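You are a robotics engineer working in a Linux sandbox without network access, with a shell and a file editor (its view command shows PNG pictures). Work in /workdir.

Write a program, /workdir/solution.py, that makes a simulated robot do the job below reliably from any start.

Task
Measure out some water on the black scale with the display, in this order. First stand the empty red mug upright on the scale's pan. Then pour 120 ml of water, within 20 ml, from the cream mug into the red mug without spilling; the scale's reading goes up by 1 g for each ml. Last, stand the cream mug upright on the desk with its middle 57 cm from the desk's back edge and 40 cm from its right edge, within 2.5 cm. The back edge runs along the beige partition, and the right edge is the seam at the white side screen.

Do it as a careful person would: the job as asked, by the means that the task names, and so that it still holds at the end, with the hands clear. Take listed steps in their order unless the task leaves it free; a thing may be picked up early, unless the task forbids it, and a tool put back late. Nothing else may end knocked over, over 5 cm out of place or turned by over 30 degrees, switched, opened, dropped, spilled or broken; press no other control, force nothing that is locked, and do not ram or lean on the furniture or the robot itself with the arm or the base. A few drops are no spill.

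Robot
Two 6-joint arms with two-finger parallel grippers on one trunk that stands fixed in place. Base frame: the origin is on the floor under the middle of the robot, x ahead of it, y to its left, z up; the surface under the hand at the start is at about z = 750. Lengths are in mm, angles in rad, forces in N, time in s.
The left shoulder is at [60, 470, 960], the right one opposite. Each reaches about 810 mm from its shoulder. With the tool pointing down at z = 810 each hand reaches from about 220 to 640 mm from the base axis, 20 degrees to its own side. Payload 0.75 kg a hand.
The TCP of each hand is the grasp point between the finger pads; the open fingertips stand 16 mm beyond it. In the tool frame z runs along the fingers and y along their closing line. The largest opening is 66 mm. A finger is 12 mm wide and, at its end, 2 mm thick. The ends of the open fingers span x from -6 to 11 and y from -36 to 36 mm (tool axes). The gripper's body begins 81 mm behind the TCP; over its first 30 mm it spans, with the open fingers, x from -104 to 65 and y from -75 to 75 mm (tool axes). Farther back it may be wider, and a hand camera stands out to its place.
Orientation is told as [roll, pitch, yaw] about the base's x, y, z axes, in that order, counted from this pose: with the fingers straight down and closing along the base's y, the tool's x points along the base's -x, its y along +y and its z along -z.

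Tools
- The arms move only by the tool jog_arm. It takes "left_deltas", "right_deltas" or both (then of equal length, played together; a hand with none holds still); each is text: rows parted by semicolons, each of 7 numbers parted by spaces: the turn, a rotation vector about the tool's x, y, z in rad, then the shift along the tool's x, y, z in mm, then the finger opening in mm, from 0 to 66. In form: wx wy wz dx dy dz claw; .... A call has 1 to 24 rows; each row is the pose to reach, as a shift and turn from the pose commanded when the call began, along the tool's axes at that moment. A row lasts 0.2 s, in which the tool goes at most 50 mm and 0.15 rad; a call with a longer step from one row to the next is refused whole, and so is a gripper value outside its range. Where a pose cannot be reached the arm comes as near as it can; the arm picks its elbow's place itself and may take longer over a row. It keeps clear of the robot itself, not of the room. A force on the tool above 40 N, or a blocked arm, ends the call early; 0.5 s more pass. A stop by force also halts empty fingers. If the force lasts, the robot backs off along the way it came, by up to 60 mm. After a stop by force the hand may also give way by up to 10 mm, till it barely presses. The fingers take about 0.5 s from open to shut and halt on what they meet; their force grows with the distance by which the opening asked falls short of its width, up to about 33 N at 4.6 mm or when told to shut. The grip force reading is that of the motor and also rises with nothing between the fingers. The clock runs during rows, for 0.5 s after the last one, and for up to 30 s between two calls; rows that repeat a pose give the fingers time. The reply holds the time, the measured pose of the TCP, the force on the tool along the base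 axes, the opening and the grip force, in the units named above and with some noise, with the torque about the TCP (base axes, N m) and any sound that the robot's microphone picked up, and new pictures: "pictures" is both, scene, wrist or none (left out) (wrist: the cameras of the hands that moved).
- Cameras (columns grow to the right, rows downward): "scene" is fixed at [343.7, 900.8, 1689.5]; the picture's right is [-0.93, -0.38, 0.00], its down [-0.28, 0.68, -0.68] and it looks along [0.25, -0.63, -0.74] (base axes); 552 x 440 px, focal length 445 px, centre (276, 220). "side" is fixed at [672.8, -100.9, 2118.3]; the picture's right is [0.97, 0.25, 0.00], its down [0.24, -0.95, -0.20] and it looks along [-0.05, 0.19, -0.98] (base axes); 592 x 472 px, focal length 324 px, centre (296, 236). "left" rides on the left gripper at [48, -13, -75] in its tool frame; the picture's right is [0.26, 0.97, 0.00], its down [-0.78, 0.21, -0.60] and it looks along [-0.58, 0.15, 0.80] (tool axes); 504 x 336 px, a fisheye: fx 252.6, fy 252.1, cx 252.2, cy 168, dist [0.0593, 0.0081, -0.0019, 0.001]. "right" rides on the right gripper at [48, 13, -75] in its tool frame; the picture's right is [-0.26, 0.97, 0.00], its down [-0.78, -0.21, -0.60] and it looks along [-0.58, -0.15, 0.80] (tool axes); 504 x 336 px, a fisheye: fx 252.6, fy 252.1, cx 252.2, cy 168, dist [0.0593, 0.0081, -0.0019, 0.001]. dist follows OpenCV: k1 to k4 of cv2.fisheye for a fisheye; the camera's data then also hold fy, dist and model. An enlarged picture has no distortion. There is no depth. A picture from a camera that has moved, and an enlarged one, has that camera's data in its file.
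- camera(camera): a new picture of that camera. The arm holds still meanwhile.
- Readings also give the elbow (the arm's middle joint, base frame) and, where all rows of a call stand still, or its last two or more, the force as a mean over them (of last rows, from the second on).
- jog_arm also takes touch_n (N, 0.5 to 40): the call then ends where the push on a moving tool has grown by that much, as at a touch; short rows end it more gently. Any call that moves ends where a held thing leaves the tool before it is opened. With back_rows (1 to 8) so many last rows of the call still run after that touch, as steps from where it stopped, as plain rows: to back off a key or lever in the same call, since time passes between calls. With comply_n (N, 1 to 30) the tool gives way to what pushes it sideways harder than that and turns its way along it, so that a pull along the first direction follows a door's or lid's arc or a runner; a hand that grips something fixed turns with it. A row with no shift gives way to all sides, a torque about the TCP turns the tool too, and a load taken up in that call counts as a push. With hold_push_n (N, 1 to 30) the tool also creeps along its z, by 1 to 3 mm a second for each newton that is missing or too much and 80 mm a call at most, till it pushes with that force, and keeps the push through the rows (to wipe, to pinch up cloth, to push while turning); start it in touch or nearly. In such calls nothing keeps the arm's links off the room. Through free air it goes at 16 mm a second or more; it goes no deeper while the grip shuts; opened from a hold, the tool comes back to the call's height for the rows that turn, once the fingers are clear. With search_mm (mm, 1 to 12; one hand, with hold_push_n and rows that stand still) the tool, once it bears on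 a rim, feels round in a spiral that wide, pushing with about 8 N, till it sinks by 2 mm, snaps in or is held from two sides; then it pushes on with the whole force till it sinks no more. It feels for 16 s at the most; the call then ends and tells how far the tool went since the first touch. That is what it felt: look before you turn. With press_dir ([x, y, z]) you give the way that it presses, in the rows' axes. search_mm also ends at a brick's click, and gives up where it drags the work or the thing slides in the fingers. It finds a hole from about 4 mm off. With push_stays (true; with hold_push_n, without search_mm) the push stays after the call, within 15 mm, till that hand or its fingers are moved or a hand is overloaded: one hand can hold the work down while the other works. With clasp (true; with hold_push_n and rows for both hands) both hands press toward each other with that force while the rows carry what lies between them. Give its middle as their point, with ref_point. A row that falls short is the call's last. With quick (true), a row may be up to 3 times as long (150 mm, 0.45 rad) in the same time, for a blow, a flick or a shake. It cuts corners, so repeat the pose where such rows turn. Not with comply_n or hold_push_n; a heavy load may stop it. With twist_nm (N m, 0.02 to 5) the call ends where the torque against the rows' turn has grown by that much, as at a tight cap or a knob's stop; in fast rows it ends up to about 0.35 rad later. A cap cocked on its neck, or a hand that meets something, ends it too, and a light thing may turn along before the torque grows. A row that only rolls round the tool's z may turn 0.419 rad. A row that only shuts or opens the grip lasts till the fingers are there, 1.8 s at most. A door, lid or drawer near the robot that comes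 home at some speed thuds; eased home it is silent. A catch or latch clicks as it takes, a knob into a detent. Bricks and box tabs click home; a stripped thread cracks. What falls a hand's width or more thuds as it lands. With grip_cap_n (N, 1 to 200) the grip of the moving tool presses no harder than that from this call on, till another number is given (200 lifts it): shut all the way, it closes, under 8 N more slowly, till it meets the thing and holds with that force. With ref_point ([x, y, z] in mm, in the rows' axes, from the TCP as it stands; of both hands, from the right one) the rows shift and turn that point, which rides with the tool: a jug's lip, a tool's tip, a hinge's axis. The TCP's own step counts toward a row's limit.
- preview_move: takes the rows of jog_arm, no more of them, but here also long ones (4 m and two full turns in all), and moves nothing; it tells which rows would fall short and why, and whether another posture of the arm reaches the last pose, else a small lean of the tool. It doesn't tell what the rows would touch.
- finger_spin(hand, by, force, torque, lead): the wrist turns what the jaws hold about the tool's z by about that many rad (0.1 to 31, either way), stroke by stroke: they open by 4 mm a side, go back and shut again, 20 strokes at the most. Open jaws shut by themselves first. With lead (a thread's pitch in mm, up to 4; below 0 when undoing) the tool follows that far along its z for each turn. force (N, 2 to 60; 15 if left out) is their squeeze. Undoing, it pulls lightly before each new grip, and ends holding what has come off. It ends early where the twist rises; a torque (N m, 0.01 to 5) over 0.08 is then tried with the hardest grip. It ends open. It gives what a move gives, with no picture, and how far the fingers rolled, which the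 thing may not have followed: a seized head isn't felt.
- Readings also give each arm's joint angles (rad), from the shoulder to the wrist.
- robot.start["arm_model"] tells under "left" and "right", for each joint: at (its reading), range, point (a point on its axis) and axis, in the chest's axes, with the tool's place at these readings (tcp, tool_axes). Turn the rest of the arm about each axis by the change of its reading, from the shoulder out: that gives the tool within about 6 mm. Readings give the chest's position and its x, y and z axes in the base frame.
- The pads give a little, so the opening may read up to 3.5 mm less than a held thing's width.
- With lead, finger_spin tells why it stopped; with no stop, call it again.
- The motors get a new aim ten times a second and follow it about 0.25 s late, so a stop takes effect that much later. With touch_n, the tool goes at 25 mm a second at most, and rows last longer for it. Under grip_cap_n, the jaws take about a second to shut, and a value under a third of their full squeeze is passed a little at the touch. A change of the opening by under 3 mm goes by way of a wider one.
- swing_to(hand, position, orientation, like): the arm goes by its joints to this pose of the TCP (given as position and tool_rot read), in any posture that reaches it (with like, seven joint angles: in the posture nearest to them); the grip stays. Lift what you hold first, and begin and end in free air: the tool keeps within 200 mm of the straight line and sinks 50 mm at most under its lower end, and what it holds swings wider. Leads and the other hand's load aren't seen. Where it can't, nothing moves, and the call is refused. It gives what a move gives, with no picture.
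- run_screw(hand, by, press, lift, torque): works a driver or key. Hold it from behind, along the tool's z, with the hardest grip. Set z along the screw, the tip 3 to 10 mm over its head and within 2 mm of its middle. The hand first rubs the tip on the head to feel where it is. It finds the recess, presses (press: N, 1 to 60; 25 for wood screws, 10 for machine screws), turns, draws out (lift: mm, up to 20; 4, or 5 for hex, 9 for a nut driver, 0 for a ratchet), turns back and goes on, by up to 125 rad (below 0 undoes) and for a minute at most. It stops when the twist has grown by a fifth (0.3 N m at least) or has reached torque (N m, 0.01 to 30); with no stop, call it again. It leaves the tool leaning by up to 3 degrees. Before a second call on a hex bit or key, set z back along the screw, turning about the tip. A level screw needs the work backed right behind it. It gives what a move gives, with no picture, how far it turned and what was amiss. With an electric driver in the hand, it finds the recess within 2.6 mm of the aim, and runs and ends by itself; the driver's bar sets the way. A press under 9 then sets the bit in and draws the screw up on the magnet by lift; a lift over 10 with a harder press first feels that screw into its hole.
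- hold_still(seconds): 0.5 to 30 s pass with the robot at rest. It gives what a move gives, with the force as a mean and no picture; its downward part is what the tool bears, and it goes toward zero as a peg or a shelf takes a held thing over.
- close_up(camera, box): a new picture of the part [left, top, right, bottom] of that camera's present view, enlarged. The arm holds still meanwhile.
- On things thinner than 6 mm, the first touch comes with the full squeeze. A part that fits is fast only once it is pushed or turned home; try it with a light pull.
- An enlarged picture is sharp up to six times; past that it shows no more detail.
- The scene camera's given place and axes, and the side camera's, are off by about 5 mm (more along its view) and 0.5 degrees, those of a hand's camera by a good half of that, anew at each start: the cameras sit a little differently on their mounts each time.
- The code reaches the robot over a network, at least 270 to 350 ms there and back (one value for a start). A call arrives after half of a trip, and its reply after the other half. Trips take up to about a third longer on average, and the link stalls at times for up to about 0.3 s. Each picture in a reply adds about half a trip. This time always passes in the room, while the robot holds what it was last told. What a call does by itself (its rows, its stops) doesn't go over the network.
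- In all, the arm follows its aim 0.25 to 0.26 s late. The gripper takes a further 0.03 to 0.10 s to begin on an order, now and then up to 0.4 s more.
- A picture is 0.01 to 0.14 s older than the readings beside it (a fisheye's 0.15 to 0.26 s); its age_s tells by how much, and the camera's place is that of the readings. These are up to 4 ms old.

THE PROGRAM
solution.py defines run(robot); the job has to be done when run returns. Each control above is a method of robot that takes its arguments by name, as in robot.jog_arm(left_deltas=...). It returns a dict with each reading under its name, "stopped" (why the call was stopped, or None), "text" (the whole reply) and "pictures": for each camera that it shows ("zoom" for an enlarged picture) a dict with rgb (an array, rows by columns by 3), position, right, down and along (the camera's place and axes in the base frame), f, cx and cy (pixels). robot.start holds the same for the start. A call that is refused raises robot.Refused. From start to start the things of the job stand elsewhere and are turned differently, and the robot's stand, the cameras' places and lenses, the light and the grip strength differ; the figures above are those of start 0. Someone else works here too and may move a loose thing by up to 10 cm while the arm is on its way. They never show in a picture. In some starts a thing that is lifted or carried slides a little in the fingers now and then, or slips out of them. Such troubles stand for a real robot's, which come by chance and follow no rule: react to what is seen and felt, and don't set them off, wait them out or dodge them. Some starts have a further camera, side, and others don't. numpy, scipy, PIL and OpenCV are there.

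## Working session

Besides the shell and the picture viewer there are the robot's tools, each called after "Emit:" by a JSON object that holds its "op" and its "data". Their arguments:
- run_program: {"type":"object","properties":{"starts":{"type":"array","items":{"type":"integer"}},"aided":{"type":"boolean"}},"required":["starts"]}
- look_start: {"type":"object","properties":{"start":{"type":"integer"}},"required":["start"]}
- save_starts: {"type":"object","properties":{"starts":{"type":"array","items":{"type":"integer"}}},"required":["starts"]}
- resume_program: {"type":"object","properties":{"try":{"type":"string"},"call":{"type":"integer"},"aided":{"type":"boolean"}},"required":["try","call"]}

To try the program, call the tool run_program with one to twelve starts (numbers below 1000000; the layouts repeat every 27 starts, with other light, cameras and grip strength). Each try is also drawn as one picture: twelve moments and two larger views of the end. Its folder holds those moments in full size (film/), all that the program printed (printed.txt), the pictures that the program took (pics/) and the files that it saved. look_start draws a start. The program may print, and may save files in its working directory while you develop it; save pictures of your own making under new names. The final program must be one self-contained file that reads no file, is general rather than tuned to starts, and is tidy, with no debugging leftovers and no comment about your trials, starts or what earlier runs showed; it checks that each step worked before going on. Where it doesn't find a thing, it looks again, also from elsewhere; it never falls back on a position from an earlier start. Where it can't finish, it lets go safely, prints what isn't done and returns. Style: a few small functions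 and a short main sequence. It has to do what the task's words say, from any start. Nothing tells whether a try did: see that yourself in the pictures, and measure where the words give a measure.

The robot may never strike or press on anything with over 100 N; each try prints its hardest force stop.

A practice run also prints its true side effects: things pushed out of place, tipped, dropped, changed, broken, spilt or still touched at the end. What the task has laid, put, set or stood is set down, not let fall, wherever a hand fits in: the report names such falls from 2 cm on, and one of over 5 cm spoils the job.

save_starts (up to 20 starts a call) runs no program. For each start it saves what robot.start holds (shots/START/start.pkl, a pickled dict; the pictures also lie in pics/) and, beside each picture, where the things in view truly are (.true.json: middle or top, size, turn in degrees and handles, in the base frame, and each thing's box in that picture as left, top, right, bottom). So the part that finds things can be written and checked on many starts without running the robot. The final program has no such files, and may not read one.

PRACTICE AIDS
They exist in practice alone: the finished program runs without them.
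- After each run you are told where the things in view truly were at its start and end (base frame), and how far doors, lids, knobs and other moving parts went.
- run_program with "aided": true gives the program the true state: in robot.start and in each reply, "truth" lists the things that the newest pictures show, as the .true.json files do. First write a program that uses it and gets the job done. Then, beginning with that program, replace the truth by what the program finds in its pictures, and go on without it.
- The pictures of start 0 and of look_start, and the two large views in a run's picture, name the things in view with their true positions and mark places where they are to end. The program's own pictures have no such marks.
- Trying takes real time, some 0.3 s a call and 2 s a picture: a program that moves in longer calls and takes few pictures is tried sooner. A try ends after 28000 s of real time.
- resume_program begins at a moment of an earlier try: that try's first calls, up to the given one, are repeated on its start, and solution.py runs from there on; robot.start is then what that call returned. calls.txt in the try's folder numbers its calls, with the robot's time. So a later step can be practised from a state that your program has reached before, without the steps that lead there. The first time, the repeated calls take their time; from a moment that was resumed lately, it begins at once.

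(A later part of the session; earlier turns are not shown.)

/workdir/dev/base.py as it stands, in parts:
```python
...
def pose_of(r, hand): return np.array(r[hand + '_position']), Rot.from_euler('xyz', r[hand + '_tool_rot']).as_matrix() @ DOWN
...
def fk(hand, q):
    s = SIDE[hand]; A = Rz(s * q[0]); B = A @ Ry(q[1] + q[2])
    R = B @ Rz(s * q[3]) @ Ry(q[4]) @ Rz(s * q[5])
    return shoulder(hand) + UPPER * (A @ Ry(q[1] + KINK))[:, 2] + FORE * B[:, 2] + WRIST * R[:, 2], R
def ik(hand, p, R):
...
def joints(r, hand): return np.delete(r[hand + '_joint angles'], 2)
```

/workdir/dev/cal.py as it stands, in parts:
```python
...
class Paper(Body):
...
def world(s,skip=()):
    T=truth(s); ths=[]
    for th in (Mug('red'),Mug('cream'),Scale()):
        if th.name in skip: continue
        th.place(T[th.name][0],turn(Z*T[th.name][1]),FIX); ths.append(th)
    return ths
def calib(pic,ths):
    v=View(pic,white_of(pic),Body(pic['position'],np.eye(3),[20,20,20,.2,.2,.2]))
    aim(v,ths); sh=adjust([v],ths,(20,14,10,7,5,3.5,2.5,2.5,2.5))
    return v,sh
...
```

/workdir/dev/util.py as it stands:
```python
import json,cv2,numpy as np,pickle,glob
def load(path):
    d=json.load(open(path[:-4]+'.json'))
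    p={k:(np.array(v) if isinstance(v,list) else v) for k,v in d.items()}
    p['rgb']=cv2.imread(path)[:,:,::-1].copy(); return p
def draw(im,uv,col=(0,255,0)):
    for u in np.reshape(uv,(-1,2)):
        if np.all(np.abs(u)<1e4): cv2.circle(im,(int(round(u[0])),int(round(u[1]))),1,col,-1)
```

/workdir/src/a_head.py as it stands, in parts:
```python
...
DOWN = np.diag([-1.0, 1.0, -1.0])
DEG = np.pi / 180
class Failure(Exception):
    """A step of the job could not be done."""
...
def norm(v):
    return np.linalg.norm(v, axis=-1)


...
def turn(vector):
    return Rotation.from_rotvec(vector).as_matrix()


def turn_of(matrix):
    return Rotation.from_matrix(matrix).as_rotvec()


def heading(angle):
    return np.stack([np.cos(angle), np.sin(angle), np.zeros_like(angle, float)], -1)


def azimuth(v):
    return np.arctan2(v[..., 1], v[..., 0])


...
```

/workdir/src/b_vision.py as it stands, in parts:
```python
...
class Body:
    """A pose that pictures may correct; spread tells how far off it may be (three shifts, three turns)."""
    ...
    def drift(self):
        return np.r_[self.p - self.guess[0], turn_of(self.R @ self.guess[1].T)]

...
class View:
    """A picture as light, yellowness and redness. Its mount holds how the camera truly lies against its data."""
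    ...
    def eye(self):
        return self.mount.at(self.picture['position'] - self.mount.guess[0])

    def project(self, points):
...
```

View /workdir/tmp/m.png

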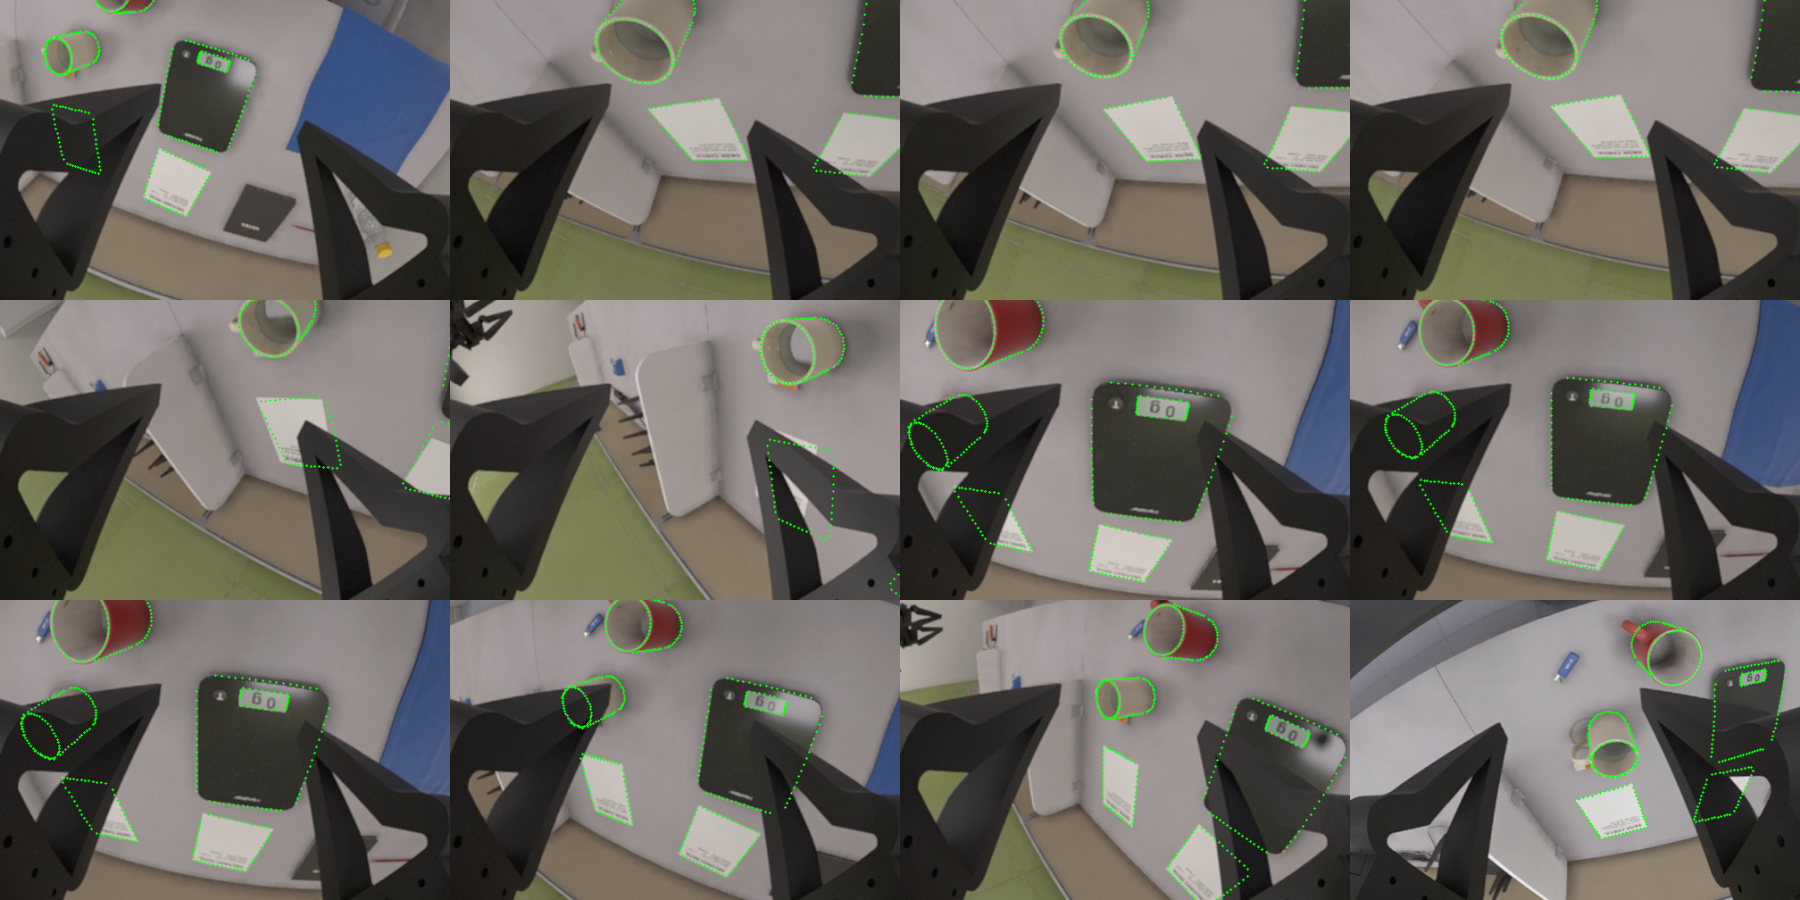

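```bash
cd /workdir; cat > dev/cal2.py <<'E'
from cal import *
def tcp_of(pic,hand):
    C=np.array([pic['right'],pic['down'],pic['along']]).T
    Ct=np.array([[0.26,0.97,0],[-0.78,0.21,-0.6],[-0.58,0.15,0.8]]).T if hand=='left' else np.array([[-0.26,0.97,0],[-0.78,-0.21,-0.6],[-0.58,-0.15,0.8]]).T
    U,_,Vt=np.linalg.svd(C@Ct.T); Rt=U@Vt
    return pic['position']-Rt@[48,-13 if hand=='left' else 13,-75],Rt
def jac(hand,q):
    p,R=base.fk(hand,q); J=[]
    for e in np.eye(6)*1e-4:
        p2,R2=base.fk(hand,q+e); J.append(np.r_[p2-p,turn_of(R2@R.T)]/1e-4)
    return np.array(J).T
if __name__=='__main__':
    ths=world(4)+[Paper([[648,43,750],[663,-105,750],[872,-83,750],[857,65,750]]),Paper([[706,388,750],[686,241,750],[894,212,750],[914,359,750]])]
    A=[];b=[]
    for f in sorted(glob.glob('/workdir/runs/005_start4/pics/*_left.png')):
        if '044' in f or '051' in f: continue
        pic=load(f); v,sh=calib(pic,ths); tcp,Rt=tcp_of(pic,'left'); q=base.ik('left',tcp,Rt)
        e=np.r_[v.mount.at(tcp-pic['position'])-tcp,v.mount.drift()[3:]]
        J=jac('left',q); print(f[-12:],'dq deg',np.linalg.solve(J,e)/DEG)
        W=np.diag([1/3,1/3,1/6,1/0.008,1/0.008,1/0.008]); A.append(W@J); b.append(W@e)
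    x=np.linalg.lstsq(np.vstack(A),np.concatenate(b))[0]; print(x/DEG)
    for a,bb in zip(A,b): print((bb-a@x)*[3,3,6,.46,.46,.46])
    for s in range(34):
        st=pickle.load(open(f'/workdir/shots/{s}/start.pkl','rb')); ths=world(s)
        for hand in ('left','right'):
            pic=st['pictures'][hand]; v,sh=calib(pic,ths)
            if np.sort(sh[:,0])[-2]<0.45: continue
            tcp,Rt=base.pose_of(st,hand); q=base.joints(st,hand)
            e=np.r_[v.mount.at(tcp-pic['position'])-tcp,v.mount.drift()[3:]]
            J=jac(hand,q); W=np.diag([1/3,1/3,1/3,1/0.008,1/0.008,1/0.008])
            dq=np.linalg.solve((W@J).T@(W@J)+np.eye(6)/0.1**2,(W@J).T@W@e)
            print(s,hand,sh[:,0],'tcp',e[:3].round(),'rot',(e[3:]/DEG).round(1),'dq',(dq/DEG).round(1))
E
cd dev; python3 cal2.py
```

```text
000_left.png dq deg [-2.66  0.77 -1.68  7.64  0.09  0.97]
003_left.png dq deg [-2.66 -0.53  0.5   7.69 -1.52  1.12]
012_left.png dq deg [-2.72 -0.23  1.55  7.63 -2.74  1.2 ]
018_left.png dq deg [-2.67 -0.9  -0.41  7.9  -0.23  0.8 ]
060_left.png dq deg [-2.74 -0.28  0.24  7.77 -1.34  0.92]
069_left.png dq deg [-2.72 -0.06  1.37  7.71 -2.68  1.12]
075_left.png dq deg [-2.69 -0.7  -0.51  7.8  -0.16  0.77]
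101_left.png dq deg [-2.54 -0.44  0.56  6.86 -1.3   0.79]
108_left.png dq deg [-3.41 -0.4   0.55  7.74 -0.91  0.01]
[-2.71 -0.32  0.16  7.64 -1.17  0.94]
[ 3.1  -1.14  3.18  0.14  0.49 -0.02]
[-0.77 -0.13  0.32 -0.26 -0.07  0.12]
[-0.58  0.67 -7.69 -0.15  0.01  0.22]
[-0.7  -0.7   7.69 -0.28 -0.04 -0.07]
[ 0.03 -0.27 -0.64 -0.14  0.01  0.07]
[-0.19 -0.08 -7.88 -0.07 -0.01  0.2 ]
[-0.22 -0.61  5.71 -0.15  0.03 -0.14]
[-1.13  1.95 -2.15  0.77 -0.14 -0.4 ]
[-0.37  3.85 -0.84 -0.29 -0.12 -0.11]
0 left [0.77 0.   0.82] tcp [-11.   3.   2.] rot [ 0.3 -0.9 -1.3] dq [ 1.6 -1.7  1.9 -0.9 -0.4  0.1]
1 left [0.58 0.03 0.52] tcp [6. 7. 9.] rot [ 2.9 -2.3  1.2] dq [ 0.5  0.4 -2.2 -3.6  2.7  1.3]
1 right [0.52 0.85 0.01] tcp [ 7. -1. 10.] rot [-0.9 -1.  -0.9] dq [-0.3  0.8 -2.9 -1.3  2.4  0.5]
2 left [0.6  0.   0.79] tcp [ 4. -8. -0.] rot [ 1.9 -2.4  1.8] dq [ 1.4  2.1 -3.1 -3.   1.4  2.9]
2 right [0.95 0.73 0.03] tcp [15.  2. -3.] rot [-5.2 -2.3  0.1] dq [ 0.9  4.1 -5.3 -5.   3.8  0.5]
3 left [0.   0.61 0.81] tcp [-8. -7.  6.] rot [1.6 1.7 2.1] dq [ 2.6 -0.1 -1.  -1.4  2.9  4.5]
4 left [0.22 0.66 0.71] tcp [ -3. -11.   0.] rot [-7.7  0.2  2.3] dq [-2.6 -1.2  1.3  7.6 -1.9  1.2]
4 right [0.84 0.84 0.4 ] tcp [3. 7. 2.] rot [ 0.6 -0.1 -2.5] dq [ 0.   1.1 -2.2  0.2  0.2  2.5]
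5 left [0.61 0.76 0.69] tcp [-1. -5.  1.] rot [ 1.6 -0.1  5.7] dq [ 1.7  1.  -1.  -1.4  1.   6.9]
6 left [0.72 0.28 0.76] tcp [-5. -9.  4.] rot [ 2.4 -0.9 -0. ] dq [ 3.5  1.  -1.8 -2.6  1.6  2.5]
6 right [0.52 0.61 0.64] tcp [ 2. -0. -2.] rot [2.9 0.6 1.7] dq [-0.9 -2.2  4.2  1.8 -4.2 -2.1]
7 right [0.73 0.64 0.24] tcp [12.  4.  0.] rot [-2.6 -0.1  4.9] dq [-0.5  4.8 -8.2 -1.3  5.4 -5.7]
9 left [0.53 0.25 0.78] tcp [-1. -1. -3.] rot [-3.2  1.7  0.3] dq [-1.2 -1.1  2.3  3.3 -2.6 -0.6]
10 left [0.35 0.78 0.84] tcp [ -4. -11.   7.] rot [-0.8  1.6  0.1] dq [ 1.5  0.7 -1.9  1.2  2.5  1.8]
10 right [0.45 0.35 0.61] tcp [ 3. -6. -5.] rot [ 0.3 -0.5  0.7] dq [-0.4 -2.5  5.3 -0.3 -3.1 -1.3]
11 left [0.06 0.9  0.77] tcp [ -6. -12.   4.] rot [-0.7 -0.9  1. ] dq [ 2.7 -0.1 -0.8  0.1 -0.2  3.7]
12 left [0.7  0.26 0.83] tcp [-4. -7. -1.] rot [-1.2  1.1  0.5] dq [ 0.4  0.2 -0.   1.7 -0.1  1.5]
12 right [0.81 0.74 0.01] tcp [11. -1. -3.] rot [-1.3  3.4  3.5] dq [-2.1  3.6 -5.7  2.4  4.5 -4.9]
16 left [0.65 0.29 0.68] tcp [-4.  2. -1.] rot [-1.   2.4  1.9] dq [-0.8 -0.5  1.   2.5  0.2  1.3]
16 right [0.62 0.63 0.18] tcp [-9. 16. -5.] rot [ 3.5 -0.2 -0.9] dq [ 1.3 -0.6  1.8  2.1 -4.   2.2]
19 right [0.49 0.7  0.19] tcp [ 6. -0. -2.] rot [-0.6  1.  -0.9] dq [-0.9  1.6 -2.3  0.6  1.6  0.2]
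20 left [0.57 0.11 0.8 ] tcp [ -4. -10.  -2.] rot [-2.9  1.   1. ] dq [ 0.1 -0.2  0.5  3.  -1.2  1.8]
21 left [0.53 0.24 0.74] tcp [  1. -12.  -1.] rot [ 0.9 -2.3  0.2] dq [ 3.3  0.5 -0.4 -2.2 -1.5  2.6]
24 left [0.18 0.63 0.73] tcp [-2. -8.  1.] rot [ 1.6 -3.2  2.4] dq [ 3.4 -1.5  1.2 -2.5 -2.2  5.1]
25 left [0.11 0.88 0.66] tcp [ -1. -11.  -0.] rot [-0.2  0.2  3. ] dq [ 1.7  1.  -0.9  0.4 -0.1  4.8]
26 left [0.34 0.51 0.77] tcp [-3.  2. -4.] rot [ 4.6 -0.7  1.3] dq [ 2.8  0.5  0.3 -4.4  1.4  2.4]
26 right [0.45 0.69 0.28] tcp [-1. -3. -0.] rot [-0.6  1.9  7. ] dq [-0.5  0.3 -0.5  1.4  1.5 -7.1]
27 left [0.53 0.14 0.79] tcp [-6. -1. -4.] rot [-0.3 -0.9 -1.1] dq [ 0.9 -1.3  2.5 -0.4 -2.  -0.2]
28 left [0.64 0.17 0.72] tcp [-2. -4.  3.] rot [ 3.9 -3.3  1.7] dq [ 2.7  1.3 -2.5 -5.   2.2  3.8]
28 right [0.67 0.41 0.5 ] tcp [-1. -2. -1.] rot [-1.8 -3.2 -1.7] dq [ 1.5 -1.2  1.8 -3.4 -1.9  3.2]
29 left [0.76 0.15 0.5 ] tcp [-2. -4. -5.] rot [ 3.  -2.9  1.8] dq [ 2.4  0.7 -0.  -4.  -0.2  4. ]
29 right [0.86 0.68 0.15] tcp [10.  9. -1.] rot [-5.2 -2.3 -0.1] dq [ 2.   4.4 -6.  -4.9  4.1  1.9]
30 left [0.   0.8  0.67] tcp [-5. -8.  6.] rot [2.2 1.4 2.3] dq [ 3.5  0.9 -2.1 -1.9  2.9  5. ]
31 left [0.   0.9  0.77] tcp [  1. -12.  12.] rot [-6.9  0.4  2.9] dq [-1.8  0.4 -2.8  6.9  1.8  1.9]
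31 right [0.82 0.82 0.48] tcp [3. 6. 5.] rot [ 0.4 -0.1 -2.6] dq [-0.   1.7 -3.9  0.1  1.7  2.6]
32 left [0.48 0.52 0.83] tcp [-2. -2.  2.] rot [ 1.3 -0.4  5.8] dq [ 1.4  0.3 -0.6 -1.3  0.7  6.7]
33 left [0.75 0.09 0.73] tcp [  1. -10.  -7.] rot [ 1.8 -0.8 -0.1] dq [ 2.   1.7 -0.5 -1.8 -0.3  1.4]
33 right [0.49 0.67 0.52] tcp [-6. -1.  2.] rot [2.7 1.  2. ] dq [-0.3 -2.3  3.3  2.2 -2.8 -1.9]
```

```bash
cd /workdir; cat > src/c_arm.py <<'E'

# ---------------------------------------------------------------- the arms

MIRROR = {'left': np.array([-1, 1, 1, -1, 1, -1]), 'right': np.ones(6)}
SHOULDER = {'left': np.array([60.0, 470.0, 960.0]), 'right': np.array([60.0, -470.0, 960.0])}
UPPER_ARM, KINK, FOREARM, WRIST = 305.9, 0.1965, 300.0, 199.8
LOWEST = np.array([-3.05, -1.81, 0.03, -3.05, -1.83, -3.05])
HIGHEST = np.array([3.05, 1.22, 3.10, 3.05, 2.19, 3.05])
FRICTION = np.array([0.004, 0.018, 0.011, 0.006, 0.006, 0.005])
ROW_TIME = 0.2


def spin(axis, angle):
    c, s = np.cos(angle), np.sin(angle)
    return np.array([[c, 0, s], [0, 1, 0], [-s, 0, c]] if axis is Y else [[c, -s, 0], [s, c, 0], [0, 0, 1]])


def chain(side, joints):
    """The shoulder, elbow, wrist and TCP, and the tool's axes, at these joint angles."""
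    q = joints * MIRROR[side]
    forearm = spin(Z, q[0]) @ spin(Y, q[1] + q[2])
    R = forearm @ spin(Z, q[3]) @ spin(Y, q[4]) @ spin(Z, q[5])
    links = [SHOULDER[side], UPPER_ARM * (spin(Z, q[0]) @ spin(Y, q[1] + KINK))[:, 2], FOREARM * forearm[:, 2], WRIST * R[:, 2]]
    return np.cumsum(links, axis=0), R


def forward(side, joints):
    points, R = chain(side, joints)
    return points[-1], R


def inverse(side, p, R):
    """The joint angles for a tool pose, elbow up and wrist bent down; None if it is out of reach."""
    wrist = p - WRIST * R[:, 2] - SHOULDER[side]
    cosine = (wrist @ wrist - UPPER_ARM ** 2 - FOREARM ** 2) / (2 * UPPER_ARM * FOREARM)
    if abs(cosine) > 1:
        return None
    bend, waist = np.arccos(cosine), azimuth(wrist)
    lift = np.arctan2(norm(wrist[:2]), wrist[2]) - np.arctan2(FOREARM * np.sin(bend), UPPER_ARM + FOREARM * cosine) - KINK
    M = (spin(Z, waist) @ spin(Y, lift + bend + KINK)).T @ R
    return MIRROR[side] * [waist, lift, bend + KINK, azimuth(M[:, 2]), np.arccos(M[2, 2]), np.arctan2(M[2, 1], -M[2, 0])]


def jacobian(side, joints):
    p, R = forward(side, joints)
    moved = [forward(side, joints + step) for step in 1e-4 * np.eye(6)]
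    return np.array([np.r_[p2 - p, turn_of(R2 @ R.T)] for p2, R2 in moved]).T / 1e-4


def tool(facing, lean=0.0):
    """Tool axes with the camera looking towards this azimuth and the fingers leaning that way from straight down."""
    return spin(Z, facing) @ spin(Y, -lean) @ DOWN


def between(start, end, share):
    return start[0] + share * (end[0] - start[0]), turn(share * turn_of(end[1] @ start[1].T)) @ start[1]


def eased(seconds):
    count = max(1, int(np.ceil(seconds / ROW_TIME)))
    return (1 - np.cos(np.pi * np.arange(1, count + 1) / count)) / 2


class Arm:
    """One arm. Poses are true ones: its joints' offsets, sag and friction are made up for here."""

    def __init__(self, robot, side):
        self.robot, self.side = robot, side
        self.offsets, self.spread = np.zeros(6), np.array([2.0, 1.0, 2.0, 4.0, 2.0, 3.5]) * DEG
        self.sag = np.array([0.0, 0.02, 0.007, 0.0, 0.0, 0.0])
        self.opening = 66.0
        self.note(robot.start)
        self.command = self.joints

    def note(self, reply):
        self.joints = np.delete(reply[self.side + '_joint angles'], 2)
        self.gap = reply[self.side + '_opening']
        self.reply = reply

    def pose(self):
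        return forward(self.side, self.joints + self.offsets)

    def solve(self, p, R):
        joints = inverse(self.side, p, R)
        return None if joints is None else joints - self.offsets

    def jog(self, commands):
        """Plays joint commands as rows; says whether they ran to their end."""
        poses = [forward(self.side, self.command)]
        for command in commands:
            start, end = poses[-1], forward(self.side, command)
            count = int(max(norm(end[0] - start[0]) / 48, norm(turn_of(end[1] @ start[1].T)) / 0.14)) + 1
            poses += [between(start, end, k / count) for k in range(1, count + 1)]
        for first in range(0, len(poses) - 1, 24):
            p0, R0 = poses[first]
            rows = [[*turn_of(R0.T @ R), *(R0.T @ (p - p0)), self.opening] for p, R in poses[first + 1:first + 25]]
            text = '; '.join(' '.join(f'{value:.5f}' for value in row) for row in rows)
            self.note(self.robot.jog_arm(**{self.side + '_deltas': text}))
            if self.reply['stopped']:
                self.command = self.joints - self.sag
                return False
        self.command = commands[-1]
        return True

    def follow(self, path, rest=2):
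        """Goes along joint angles, one set a row, leading each joint by its friction and easing off at the end."""
        steps = np.diff([self.joints, *path], axis=0)
        lead, commands = np.zeros(6), []
        for joints, step in zip(path, steps):
            lead = np.clip(lead + step / 0.002, -1, 1)
            commands.append(joints - self.sag + lead * FRICTION)
        commands += [commands[-1]] * rest + [path[-1] - self.sag]
        if not self.jog(commands):
            return False
        self.sag = self.sag + (self.joints - path[-1]) * np.abs(lead)
        return True

    def move(self, p, R, speed=150.0, rest=2):
        """Goes in a straight line, at this mean speed; a radian counts as 250 mm."""
        start = self.pose()
        length = max(norm(p - start[0]), 250 * norm(turn_of(R @ start[1].T)))
        path = [self.solve(*between(start, (p, R), share)) for share in eased(length / speed + 0.3)]
        if any(joints is None for joints in path):
            raise Failure(f'the {self.side} hand cannot reach {p.round()}')
        return self.follow(path, rest)

    def settle(self, p, R, speed=150.0, within=2.0):
        """Goes to a pose and corrects what the arm falls short of it."""
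        for _ in range(4):
            if not self.move(p, R, speed):
                return False
            now = self.pose()
            if norm(now[0] - p) < within and norm(turn_of(now[1] @ R.T)) < 0.01 * within:
                break
        return True

    def grip(self, opening):
        self.opening = opening
        self.jog([self.command] * 3)

    def swing(self, p, R):
        joints = self.solve(p, R) - self.sag
        p, R = forward(self.side, joints)
        self.note(self.robot.swing_to(hand=self.side, position=p.tolist(), like=np.insert(joints, 2, 0).tolist(),
                                      orientation=Rotation.from_matrix(R @ DOWN).as_euler('xyz').tolist()))
        self.command = joints

E
cat > dev/dbg.py <<'E'

np.set_printoptions(precision=2, suppress=True, linewidth=220)
def mugs_of(reply):
    out = []
    for t in reply.get('truth', []):
        if t['name'] == 'mug': out.append(t)
    return out
def zoom_at(robot, cam, pt, size):
    pic = robot.start['pictures'][cam]; v = View(pic, [1, 1, 1], Body(pic['position'], np.eye(3), np.ones(6)))
    c = v.project(np.array([pt], float))[0]; h = size * pic['f'] / norm(np.asarray(pt) - pic['position']) / 2
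    H, W = pic['rgb'].shape[:2]
    return robot.close_up(camera=cam, box=[int(max(0, c[0]-h)), int(max(0, c[1]-h)), int(min(W, c[0]+h)), int(min(H, c[1]+h))])
def show(tag, arm, p=None, R=None):
    r = arm.reply; q = arm.pose()
    print('#', tag, f"t{r['t']:.1f}", 'err', None if p is None else ((q[0] - p).round(1), (turn_of(q[1] @ R.T) / DEG).round(1)), 'sag', (arm.sag * 1000).round(), 'gap', arm.gap, r[arm.side + '_grip_force'], 'F', r[arm.side + '_ft_force'], r['stopped'], r.get('sound', ''))
E
cat > dev/e3.py <<'E'
def run(robot):
    L, Rr = Arm(robot, 'left'), Arm(robot, 'right')
    L.offsets = np.array([-2.71, -0.32, 0.16, 7.64, -1.17, 0.94]) * DEG
    Rr.swing(np.array([330., -330, 1150]), tool(0.5))
    def go(tag, p, R, **kw):
        L.move(p, R, **kw); show(tag, L, p, R)
    def truth(cam='scene', pt=None, size=260):
        r = zoom_at(robot, cam, L.pose()[0] - 30 * Z if pt is None else pt, size)
        print('   ', [(m['centre'], m['yaw'], m['tilt'], m['foot_top_z'], {k: v for k, v in m.items() if k not in ('name', 'centre', 'size', 'yaw', 'tilt', 'foot_top_z', 'handles', 'box')}) for m in mugs_of(r)], L.pose()[0].round(1))
    red, cream, pan = np.array([340.7, 132.2, 750]), np.array([480., 20, 750]), np.array([537., 320, 768])
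    az = -0.6; R = tool(az); g = red + 37 * heading(az + np.pi / 2) + 80 * Z
    L.swing(g + 150 * Z, R); show('swing', L, g + 150 * Z, R)
    go('pre', g + 60 * Z, R); go('pre2', g + 60 * Z, R); L.grip(36); robot.camera(camera='left')
    go('down', g, R, speed=60); go('down2', g, R); robot.camera(camera='left'); truth()
    L.grip(0); show('shut', L, g, R); truth()
    go('up', g + 50 * Z, R, speed=60); go('up2', g + 50 * Z, R); robot.camera(camera='left'); truth()
    az = 0.2; R = tool(az); g = pan + 37 * heading(az + np.pi / 2) + 80 * Z
    go('over', g + 30 * Z, R); go('over2', g + 30 * Z, R); truth()
    go('set', g, R, speed=30); truth(); go('set2', g - 5 * Z, R, speed=30); truth(); truth(pt=pan - 104 * X, size=110)
    L.grip(36); truth(); go('away', g + 100 * Z, R); truth(pt=pan - 104 * X, size=110)
    az = -0.9; R = tool(az, 30 * DEG); g = cream + 37 * heading(az - np.pi / 2) + 83 * Z
    go('pre', g - 70 * R[:, 2] + 40 * Z, R); go('pre2', g - 60 * R[:, 2], R); robot.camera(camera='left')
    go('down', g, R, speed=60); go('down2', g, R); robot.camera(camera='left'); truth()
    L.grip(0); show('shut', L, g, R); truth()
    go('up', g + 50 * Z, R, speed=60); go('up2', g + 50 * Z, R); robot.camera(camera='left'); truth()
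    go('up3', g + 140 * Z, R, speed=60); truth()
    az = -0.35; R0 = tool(az, 30 * DEG); d = heading(az + np.pi / 2)
    lip_local = R0.T @ (76 * d + 12 * Z)
    def pose(theta):
        R = turn(np.cross(Z, d) * theta) @ R0
        lip = pan + 95 * Z - 15 * d + Z * (12 + 24 / np.tan(max(theta, 15 * DEG)))
        return lip - R @ lip_local, R
    go('to', *pose(0), speed=100); go('to2', *pose(0)); truth(); robot.camera(camera='left')
    for a in (15, 25, 32, 36, 39, 42, 45, 48, 51, 54, 57, 60, 63):
        go(f'tilt{a}', *pose(a * DEG), speed=60); truth(pt=pan + 90 * Z - 30 * X, size=330)
        truth(pt=pan - 104 * X, size=110)
    print(L.reply['text'])
    for a in (45, 25, 0):
        go(f'tilt{a}', *pose(a * DEG), speed=60); truth(pt=pan + 90 * Z - 30 * X, size=330)
    az = -0.7; R = tool(az, 30 * DEG); g = np.array([430, 160, 750]) + 37 * heading(az - np.pi / 2) + 83 * Z
    go('over', g + 140 * Z, R, speed=100); go('low', g + 20 * Z, R, speed=80); truth(); go('set', g - 3 * Z, R, speed=30); truth()
    L.grip(36); truth(); go('away', g - 80 * R[:, 2], R); truth(pt=pan - 104 * X, size=110)
E
cat src/a_head.py src/b_vision.py src/c_arm.py dev/dbg.py dev/e3.py > solution.py
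```

```text
(no output)
```

Emit:
{"op": "run_program", "data": {"starts": [4], "aided": true}}

```text
start 4: the program ran to its end; ended at 152 s after 101 calls; force stops 0; side effects: spilled 88 ml or g; something was spilt; picture: runs/006_start4/film.png
truly, at the start (base frame, mm): mug middle [327.0, 119.0, 797.0], turned -136.0 degrees; post scale pan top [537.0, 320.0, 768.0], turned -90.0 degrees; mug middle [480.0, 1.0, 797.0], turned -90.0 degrees; spare desk top [610.0, 360.0, 750.0], turned -90.0 degrees; usb stick middle [340.0, -20.0, 754.0], turned -50.0 degrees; post scale tare button middle [433.0, 265.0, 769.0], slid to -0.0 (shut 0.0, open 2.0); post scale middle [519.0, 320.0, 759.0], turned -90.0 degrees; eraser middle [549.0, -40.0, 756.0], turned -90.0 degrees
truly, at the end (base frame, mm): mug middle [549.0, 337.0, 815.0], turned -75.0 degrees; post scale pan top [537.0, 320.0, 768.0], turned -90.0 degrees; mug middle [437.0, 147.0, 797.0], turned -65.0 degrees; spare desk top [610.0, 360.0, 750.0], turned -90.0 degrees; post scale tare button middle [433.0, 265.0, 769.0], slid to -0.0 (shut 0.0, open 2.0); usb stick middle [340.0, -20.0, 754.0], turned -50.0 degrees; post scale middle [519.0, 320.0, 759.0], turned -90.0 degrees; eraser middle [549.0, -40.0, 756.0], turned -90.0 degrees
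truly, parts that move: post scale tare button slides from 0 (shut) to 2 (open) mm: -0 at the start, -0 to -0 on the way, -0 at the end
 [0.112, 0.426, 0.0, 1.791, 1.258, 1.129, -0.81]
left_elbow: [236.9, 450.0, 1209.0]
right_position: [328.6, -330.4, 1152.9]
right_tool_rot: [-0.002, -0.007, 0.496]
right_ft_force: [0.0, 0.4, 0.5]
right_wrist_torque: [0.02, 0.0, -0.03]
right_opening: 66.0
right_grip_force: 0.0
right_joint angles: [0.48, -0.148, 0.0, 1.424, -0.002, 1.859, -0.017]
right_elbow: [72.9, -463.0, 1266.1]
left joints allow a turn about the tool's z of: [2.094, -3.84]
chest position: [-0.1, -0.0, 959.9]
chest axes: [[1.0, 0.0, -0.0001], [0.0, 1.0, 0.0], [0.0001, 0.0, 1.0]]
# tilt45 t126.1 err (array([-3.8, -0.9, -6.4]), array([ 0.1,  1.2, -0.1])) sag [  1.  36.  13. -19.  -0.   3.] gap 4.9 29.6 F [-3.9, 1.3, -8.4] None 
    [([549.0, 337.0, 815.0], -75.0, 0, [768.0, 863.0], {}), ([517.0, 241.0, 892.0], -36.0, 43, [817.0, 968.0], {})] [506.7 246.5 937.8]
# tilt25 t130.1 err (array([ 1.7, -1.9,  5.2]), array([-0.8, -0.3,  0.3])) sag [ 1. 32.  5. -7.  2.  4.] gap 5.0 29.8 F [-0.2, -1.1, -6.1] None 
    [([549.0, 337.0, 815.0], -75.0, 0, [768.0, 863.0], {}), ([525.0, 244.0, 908.0], -41.0, 24, [839.0, 978.0], {})] [508.2 234.5 952.9]
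# tilt0 t134.4 err (array([-1.2, -1. ,  0.2]), array([-0.2,  0.5,  0.4])) sag [ 3. 33.  2. -3. 11. 11.] gap 5.0 30.1 F [7.9, -6.1, -1.8] None 
    [([549.0, 337.0, 815.0], -75.0, 0, [768.0, 863.0], {}), ([526.0, 259.0, 917.0], -43.0, 3, [866.0, 968.0], {})] [504.6 233.5 952.7]
# over t138.3 err (array([-0.2, -0.2,  0.2]), array([-0.4,  0. , -0.1])) sag [ 1. 30.  5.  8.  4.  2.] gap 4.9 30.0 F [5.8, -7.1, -2.5] None 
# low t141.9 err (array([-2.2,  1.1, -1.8]), array([ 0.3,  0.1, -0.2])) sag [ 4. 29. 13.  0.  2.  8.] gap 4.9 29.8 F [0.8, -1.6, -5.9] None 
    [([549.0, 337.0, 815.0], -75.0, 0, [768.0, 863.0], {}), ([432.0, 149.0, 817.0], -64.0, 3, [766.0, 868.0], {})] [404.  132.8 851.2]
# set t145.2 err (array([2.3, 0.2, 4.5]), array([-0.4, -0.4,  0.1])) sag [-1. 21. 12.  6.  1. -1.] gap 4.9 29.8 F [-5.8, 7.2, -3.8] None 
    [([549.0, 337.0, 815.0], -75.0, 0, [768.0, 863.0], {}), ([437.0, 148.0, 800.0], -63.0, 4, [748.0, 852.0], {})] [408.5 131.9 834.5]
    [([549.0, 337.0, 815.0], -75.0, 0, [768.0, 863.0], {}), ([437.0, 147.0, 797.0], -65.0, 0, [750.0, 845.0], {})] [409.4 132.1 835.1]
# away t150.7 err (array([ 1.3, -1.7,  2.9]), array([-0.2, -0.5, -0.1])) sag [ 1. 18.  8. -1. -1.  3.] gap 35.9 0.1 F [3.3, -3.2, 0.6] None 
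    [([549.0, 337.0, 815.0], -75.0, 0, [768.0, 863.0], {}), ([437.0, 147.0, 797.0], -65.0, 0, [750.0, 845.0], {})] [376.8 155.8 905.2]
```

```bash
cd /workdir; grep -E "^(#|    \[)" runs/006_start4/printed.txt | sed 's/array//g; s/, {}//g; s/\.0,/,/g; s/\.0\]/]/g' | cut -c1-190 | uniq | head -75; ls runs/006_start4/pics/*.png | xargs -n1 basename | tr '\n' ' '
```

```text
# swing t4.0 err (([1. , 0.2, 9.7]), ([-1. , -0.6,  0.3])) sag [ 0. 20.  7.  0.  0.  0.] gap 66.0 0.1 F [0.6, -0.7, 5.1] None 
# pre t6.6 err (([-0.6,  0. , -1.4]), ([ 0.4,  0. , -0.2])) sag [ 3. 24.  6. -5.  2.  0.] gap 66.0 0.1 F [-2.7, 3.5, -3.2] None 
# pre2 t8.4 err (([ 2. , -0.6,  1.7]), ([-0.6, -0.3,  0.2])) sag [-1. 20.  6. -0. -4. -2.] gap 66.0 0.0 F [1.8, 0.3, -1.7] None 
# down t13.7 err (([-1.8,  0.1, -1.5]), ([0.4, 0.4, 0.1])) sag [ 2. 25.  4. -1.  3.  3.] gap 36.0 0.0 F [-3.2, 3.7, -2.7] None 
# down2 t15.7 err (([ 1.3,  0.1, -0.2]), ([-0.2,  0.1,  0.1])) sag [-2. 27.  2.  0.  2. -2.] gap 36.0 0.0 F [4.3, -3.7, -0.2] None 
    [([327, 119, 797], -136, 0, [750, 845]), ([480, 1, 797], -90, 0, [750, 845])] [362.9 162.8 829.8]
# shut t18.6 err (([ 0.5, -0.7, -0.2]), ([-0.3,  0.1, -0.1])) sag [-2. 27.  2.  0.  2. -2.] gap 4.9 29.5 F [0, -0.4, 0.4] None 
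    [([320, 128, 798], -148, 0, [750, 845]), ([480, 1, 797], -90, 0, [750, 845])] [362.1 162.  829.8]
# up t21.9 err (([-1.7,  1. , -1.9]), ([ 0.5,  0. , -0.2])) sag [ 2. 28.  7. -6.  2.  1.] gap 4.9 29.6 F [0.4, -1.7, -4.8] None 
# up2 t23.9 err (([ 0.5, -1.1,  0.8]), ([-0.3,  0.2,  0.1])) sag [-0. 28.  3.  1.  2. -2.] gap 4.9 30.1 F [-1.4, 2, -5.2] None 
    [([320, 128, 848], -147, 1, [799, 896]), ([480, 1, 797], -90, 0, [750, 845])] [362.  161.7 880.8]
# over t28.9 err (([-1.2,  1.2, -0.9]), ([ 0.2,  0.2, -0. ])) sag [-1. 27.  7. -2.  2. -2.] gap 4.9 30.1 F [2.4, -0.9, -2.6] None 
# over2 t30.7 err (([ 1. , -1.7,  1. ]), ([-0. , -0.3, -0.2])) sag [ 0. 27.  5. -2.  2. -2.] gap 4.9 29.7 F [12.3, -4.4, -0.1] None 
    [([528, 305, 843], -101, 1, [794, 892]), ([480, 1, 797], -90, 0, [750, 845])] [530.6 354.6 879. ]
# set t34.4 err (([-0.1,  0.9,  2.3]), ([-0.1, -0.3,  0.2])) sag [-1. 20. 10. -2. -0. -2.] gap 4.9 29.3 F [-5, 1.3, -2.3] None 
    [([527, 306, 816], -101, 0, [768, 863]), ([480, 1, 797], -90, 0, [750, 845])] [529.5 357.2 850.3]
# set2 t37.1 err (([1.9, 0.1, 6.7]), ([-0.3, -0.6,  0. ])) sag [-3.  9. 10. -2.  5. -3.] gap 4.9 30.0 F [-7.3, 3.3, 5.7] None 
    [([529, 305, 816], -101, 0, [768, 863]), ([480, 1, 797], -90, 0, [750, 845])] [531.6 356.3 849.7]
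    [([529, 305, 815], -101, 0, [768, 863]), ([480, 1, 797], -90, 0, [750, 845])] [532.2 355.7 849.7]
# away t43.3 err (([ 2.9, -1.7, -8. ]), ([ 0.3,  0.4, -0.2])) sag [-2. 31. -1. -4.  1. -3.] gap 35.9 0.0 F [17.8, -4.3, 3.2] None 
    [([529, 305, 815], -101, 0, [768, 863]), ([480, 1, 797], -90, 0, [750, 845])] [532.5 354.6 940. ]
# pre t48.3 err (([-1.8, -1. ,  3.6]), ([-0.6, -0.1, -0.2])) sag [-1. 22.  5.  5. -6. -8.] gap 35.9 0.1 F [5.3, -8.9, 2.8] None 
# pre2 t50.7 err (([-0.6,  3.3, -3.5]), ([0.9, 0.4, 0.4])) sag [-1. 25.  8. -9.  6.  7.] gap 35.9 0.0 F [-3.6, 6.2, -1.5] None 
# down t54.3 err (([-0.7, -3. ,  0.8]), ([-0.5,  0.1, -0.3])) sag [ 1. 27.  2.  4.  4. -3.] gap 35.9 0.0 F [1.3, -2.9, -2.5] None 
# down2 t56.2 err (([ 0.5,  3.2, -2.3]), ([0.5, 0.2, 0.2])) sag [-2. 28.  6.  1.  9. -2.] gap 36.0 0.2 F [-5.9, 9, -2.6] None 
    [([529, 305, 815], -101, 0, [768, 863]), ([480, 1, 797], -90, 0, [750, 845])] [451.5   0.2 830.7]
# shut t59.2 err (([ 1.1,  2.8, -0.8]), ([0.4, 0.3, 0.5])) sag [-2. 28.  6.  1.  9. -2.] gap 5.0 30.0 F [-1.2, 2.7, 0.7] None 
    [([529, 305, 815], -101, 0, [768, 863]), ([481, 10, 799], -74, 3, [749, 849])] [452.1  -0.2 832.2]
# up t62.5 err (([ -3.4,   0.3, -15.3]), ([1. , 1.1, 0. ])) sag [ 1. 52.  6.  2.  9.  3.] gap 5.0 30.5 F [-1.3, 1.4, -8.5] None 
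# up2 t64.7 err (([ 2. ,  1.3, -0.4]), ([-0. , -0. ,  0.4])) sag [-2. 54.  6.  0.  9.  7.] gap 5.0 29.4 F [10.7, -14, -6.9] None 
    [([529, 305, 815], -101, 0, [768, 863]), ([483, 8, 850], -74, 3, [800, 901])] [453.1  -1.7 882.6]
# up3 t69.4 err (([-1.7, -0.5,  1.9]), ([ 0. , -0.2, -0.1])) sag [ 2. 49.  8. -2. 10.  8.] gap 5.0 29.9 F [4.1, -6.2, -6.4] None 
    [([529, 305, 815], -101, 0, [768, 863]), ([479, 7, 942], -75, 3, [891, 992])] [449.3  -3.5 974.9]
# to t74.3 err (([ 0.2, -0.5,  5.6]), ([-0.8, -0.5,  0.2])) sag [-0. 38.  9.  7.  6.  7.] gap 5.0 29.6 F [5.4, -3.8, -5.9] None 
# to2 t76.2 err (([-0.5, -0. ,  1.7]), ([ 0.3, -0.3, -0.3])) sag [ 2. 33. 10. -1.  7.  7.] gap 5.0 29.8 F [2, -0.2, -5.7] None 
    [([529, 305, 815], -101, 0, [768, 863]), ([528, 261, 920], -43, 3, [869, 971])] [505.3 234.5 954.3]
# tilt15 t80.6 err (([1.6, 1.6, 0.1]), ([0.2, 0. , 0.1])) sag [-2. 36.  5. -5. 11.  8.] gap 5.0 30.6 F [9.1, -3.7, -4.5] None 
    [([529, 305, 815], -101, 0, [768, 863]), ([526, 252, 930], -42, 14, [869, 992])] [507.2 235.6 972.8]
# tilt25 t84.6 err (([-0.8, -2.8,  6.9]), ([-0.4, -1. ,  0. ])) sag [ 5. 21.  9. -0.  1.  7.] gap 5.0 30.0 F [-7.8, 0.8, -4.8] None 
    [([528, 300, 817], -101, 6, [763, 871]), ([522, 243, 911], -41, 24, [841, 980])] [505.7 233.7 954.6]
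    [([529, 300, 817], -101, 6, [763, 870]), ([523, 243, 911], -41, 24, [842, 980])] [505.7 233.7 954.6]
# tilt32 t88.3 err (([-0.9, -4.2,  7.1]), ([-0.7, -0.5, -0. ])) sag [12.  9.  7.  9.  1. 10.] gap 5.0 29.4 F [-8.4, -2.9, 0.9] None 
    [([529, 294, 817], -101, 13, [757, 878]), ([521, 238, 906], -40, 31, [833, 979])] [506.7 235.2 950.7]
    [([529, 294, 817], -101, 13, [757, 878]), ([521, 239, 906], -40, 31, [833, 979])] [506.7 235.2 950.7]
# tilt36 t91.6 err (([-0.1, -5.1,  6.4]), ([-0.9, -0.4, -0.3])) sag [19.  4.  0. 23.  7.  9.] gap 5.0 30.7 F [-6.9, -4.5, 5.1] None 
    [([529, 292, 817], -101, 16, [754, 881]), ([521, 236, 904], -39, 36, [830, 979])] [508.3 236.4 949.4]
    [([529, 293, 817], -101, 16, [754, 881]), ([521, 237, 904], -39, 36, [830, 979])] [508.3 236.4 949.4]
# tilt39 t95.0 err (([ -1.4,  12.3, -20.8]), ([ 2.3,  1.4, -0.1])) sag [ 1. 30. 14. -9.  3. -1.] gap 5.0 30.2 F [-2.2, -0.1, -6.5] None 
    [([549, 337, 815], -75, 0, [768, 863]), ([519, 256, 876], -38, 36, [803, 949])] [507.6 255.6 922.4]
# tilt42 t98.5 err (([ 2.8,  0.7, -0.9]), ([ 0.2, -0.3,  0.2])) sag [ -0.  36.   8. -10.  -3.  -4.] gap 5.0 30.1 F [3.6, -2.4, -6.4] None 
    [([549, 337, 815], -75, 0, [768, 863]), ([524, 243, 898], -37, 41, [822, 973])] [512.6 246.  942.6]
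# tilt45 t101.7 err (([-1.3,  0.7,  0.3]), ([-0.2,  0.3,  0. ])) sag [-2. 33. 13. -9.  1. -3.] gap 5.0 29.7 F [-0.2, 0.1, -7] None 
    [([549, 337, 815], -75, 0, [768, 863]), ([520, 242, 900], -36, 44, [824, 976])] [509.2 248.1 944.6]
# tilt48 t105.2 err (([ 1.2, -0.9,  2.7]), ([ 0.3, -0.6, -0.2])) sag [  0.  30.   6. -15.  -1.  -2.] gap 5.0 29.7 F [2.6, -2, -4.8] None 
    [([549, 337, 815], -75, 0, [768, 863]), ([523, 241, 903], -35, 46, [826, 980])] [512.5 248.9 947.8]
# tilt51 t108.5 err (([-0.7,  1.2, -3.1]), ([0. , 0.4, 0.1])) sag [ -2.  34.  10. -14.  -0.  -4.] gap 5.0 30.0 F [-1.5, 0.9, -6.8] None 
    [([549, 337, 815], -75, 0, [768, 863]), ([520, 243, 898], -34, 50, [822, 975])] [511.6 253.5 942.9]
    [([549, 337, 815], -75, 0, [768, 863]), ([520, 243, 899], -34, 50, [822, 975])] [511.6 253.5 942.9]
# tilt54 t111.9 err (([ 0.8, -1. ,  2.5]), ([ 0.1, -0.2,  0.1])) sag [  1.  30.   6. -17.  -4.   2.] gap 5.0 30.5 F [-3.1, -0.7, -5.6] None 
    [([549, 337, 815], -75, 0, [768, 863]), ([523, 242, 905], -33, 52, [828, 982])] [514.  253.8 949.4]
# tilt57 t115.1 err (([0.1, 0.4, 0.8]), ([-0.2, -0.1,  0.2])) sag [ -0.  27.   8. -12.  -5.  -1.] gap 5.0 29.8 F [-4.6, -0.4, -5.2] None 
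    [([549, 337, 815], -75, 0, [768, 863]), ([523, 244, 905], -32, 55, [829, 982])] [514.3 257.9 948.6]
# tilt60 t118.6 err (([-0.1, -0.1, -1.1]), ([ 0.1, -0. , -0.1])) sag [ -0.  30.   8. -12.  -5.  -4.] gap 5.0 29.4 F [-4.5, 0.1, -6.5] None 
    [([549, 337, 815], -75, 0, [768, 863]), ([522, 244, 905], -31, 58, [829, 981])] [515.1 260.4 947.6]
# tilt63 t121.8 err (([0.4, 0.6, 1. ]), ([ 0.2, -0.1, -0.2])) sag [ -1.  29.   4. -18.  -3.  -1.] gap 5.0 29.5 F [4.7, 0.1, -3.8] None 
    [([549, 337, 815], -75, 0, [768, 863]), ([523, 245, 909], -30, 61, [833, 984])] [516.8 264.1 950.5]
# tilt45 t126.1 err (([-3.8, -0.9, -6.4]), ([ 0.1,  1.2, -0.1])) sag [  1.  36.  13. -19.  -0.   3.] gap 4.9 29.6 F [-3.9, 1.3, -8.4] None 
    [([549, 337, 815], -75, 0, [768, 863]), ([517, 241, 892], -36, 43, [817, 968])] [506.7 246.5 937.8]
# tilt25 t130.1 err (([ 1.7, -1.9,  5.2]), ([-0.8, -0.3,  0.3])) sag [ 1. 32.  5. -7.  2.  4.] gap 5.0 29.8 F [-0.2, -1.1, -6.1] None 
    [([549, 337, 815], -75, 0, [768, 863]), ([525, 244, 908], -41, 24, [839, 978])] [508.2 234.5 952.9]
# tilt0 t134.4 err (([-1.2, -1. ,  0.2]), ([-0.2,  0.5,  0.4])) sag [ 3. 33.  2. -3. 11. 11.] gap 5.0 30.1 F [7.9, -6.1, -1.8] None 
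    [([549, 337, 815], -75, 0, [768, 863]), ([526, 259, 917], -43, 3, [866, 968])] [504.6 233.5 952.7]
# over t138.3 err (([-0.2, -0.2,  0.2]), ([-0.4,  0. , -0.1])) sag [ 1. 30.  5.  8.  4.  2.] gap 4.9 30.0 F [5.8, -7.1, -2.5] None 
# low t141.9 err (([-2.2,  1.1, -1.8]), ([ 0.3,  0.1, -0.2])) sag [ 4. 29. 13.  0.  2.  8.] gap 4.9 29.8 F [0.8, -1.6, -5.9] None 
    [([549, 337, 815], -75, 0, [768, 863]), ([432, 149, 817], -64, 3, [766, 868])] [404.  132.8 851.2]
000_left.png 000_right.png 000_scene.png 000_side.png 007_left.png 011_left.png 012_zoom.png 014_zoom.png 018_left.png 020_zoom.png 024_zoom.png 026_zoom.png 029_zoom.png 030_zoom.png 032_zoom.png 035_zoom.png 039_left.png 043_left.png 044_zoom.png 046_zoom.png 051_left.png 052_zoom.png 054_zoom.png 059_zoom.png 060_left.png 062_zoom.png 063_zoom.png 066_zoom.png 067_zoom.png 070_zoom.png 071_zoom.png 073_zoom.png 074_zoom.png 077_zoom.png 078_zoom.png 080_zoom.png 081_zoom.png 084_zoom.png 085_zoom.png 087_zoom.png 088_zoom.png 091_zoom.png 092_zoom.png 094_zoom.png 095_zoom.png 098_zoom.png 099_zoom.png 101_zoom.png 102_zoom.png 105_zoom.png 106_zoom.png 108_zoom.png 111_zoom.png 113_zoom.png 117_zoom.png 119_zoom.png 122_zoom.png 124_zoom.png 
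```

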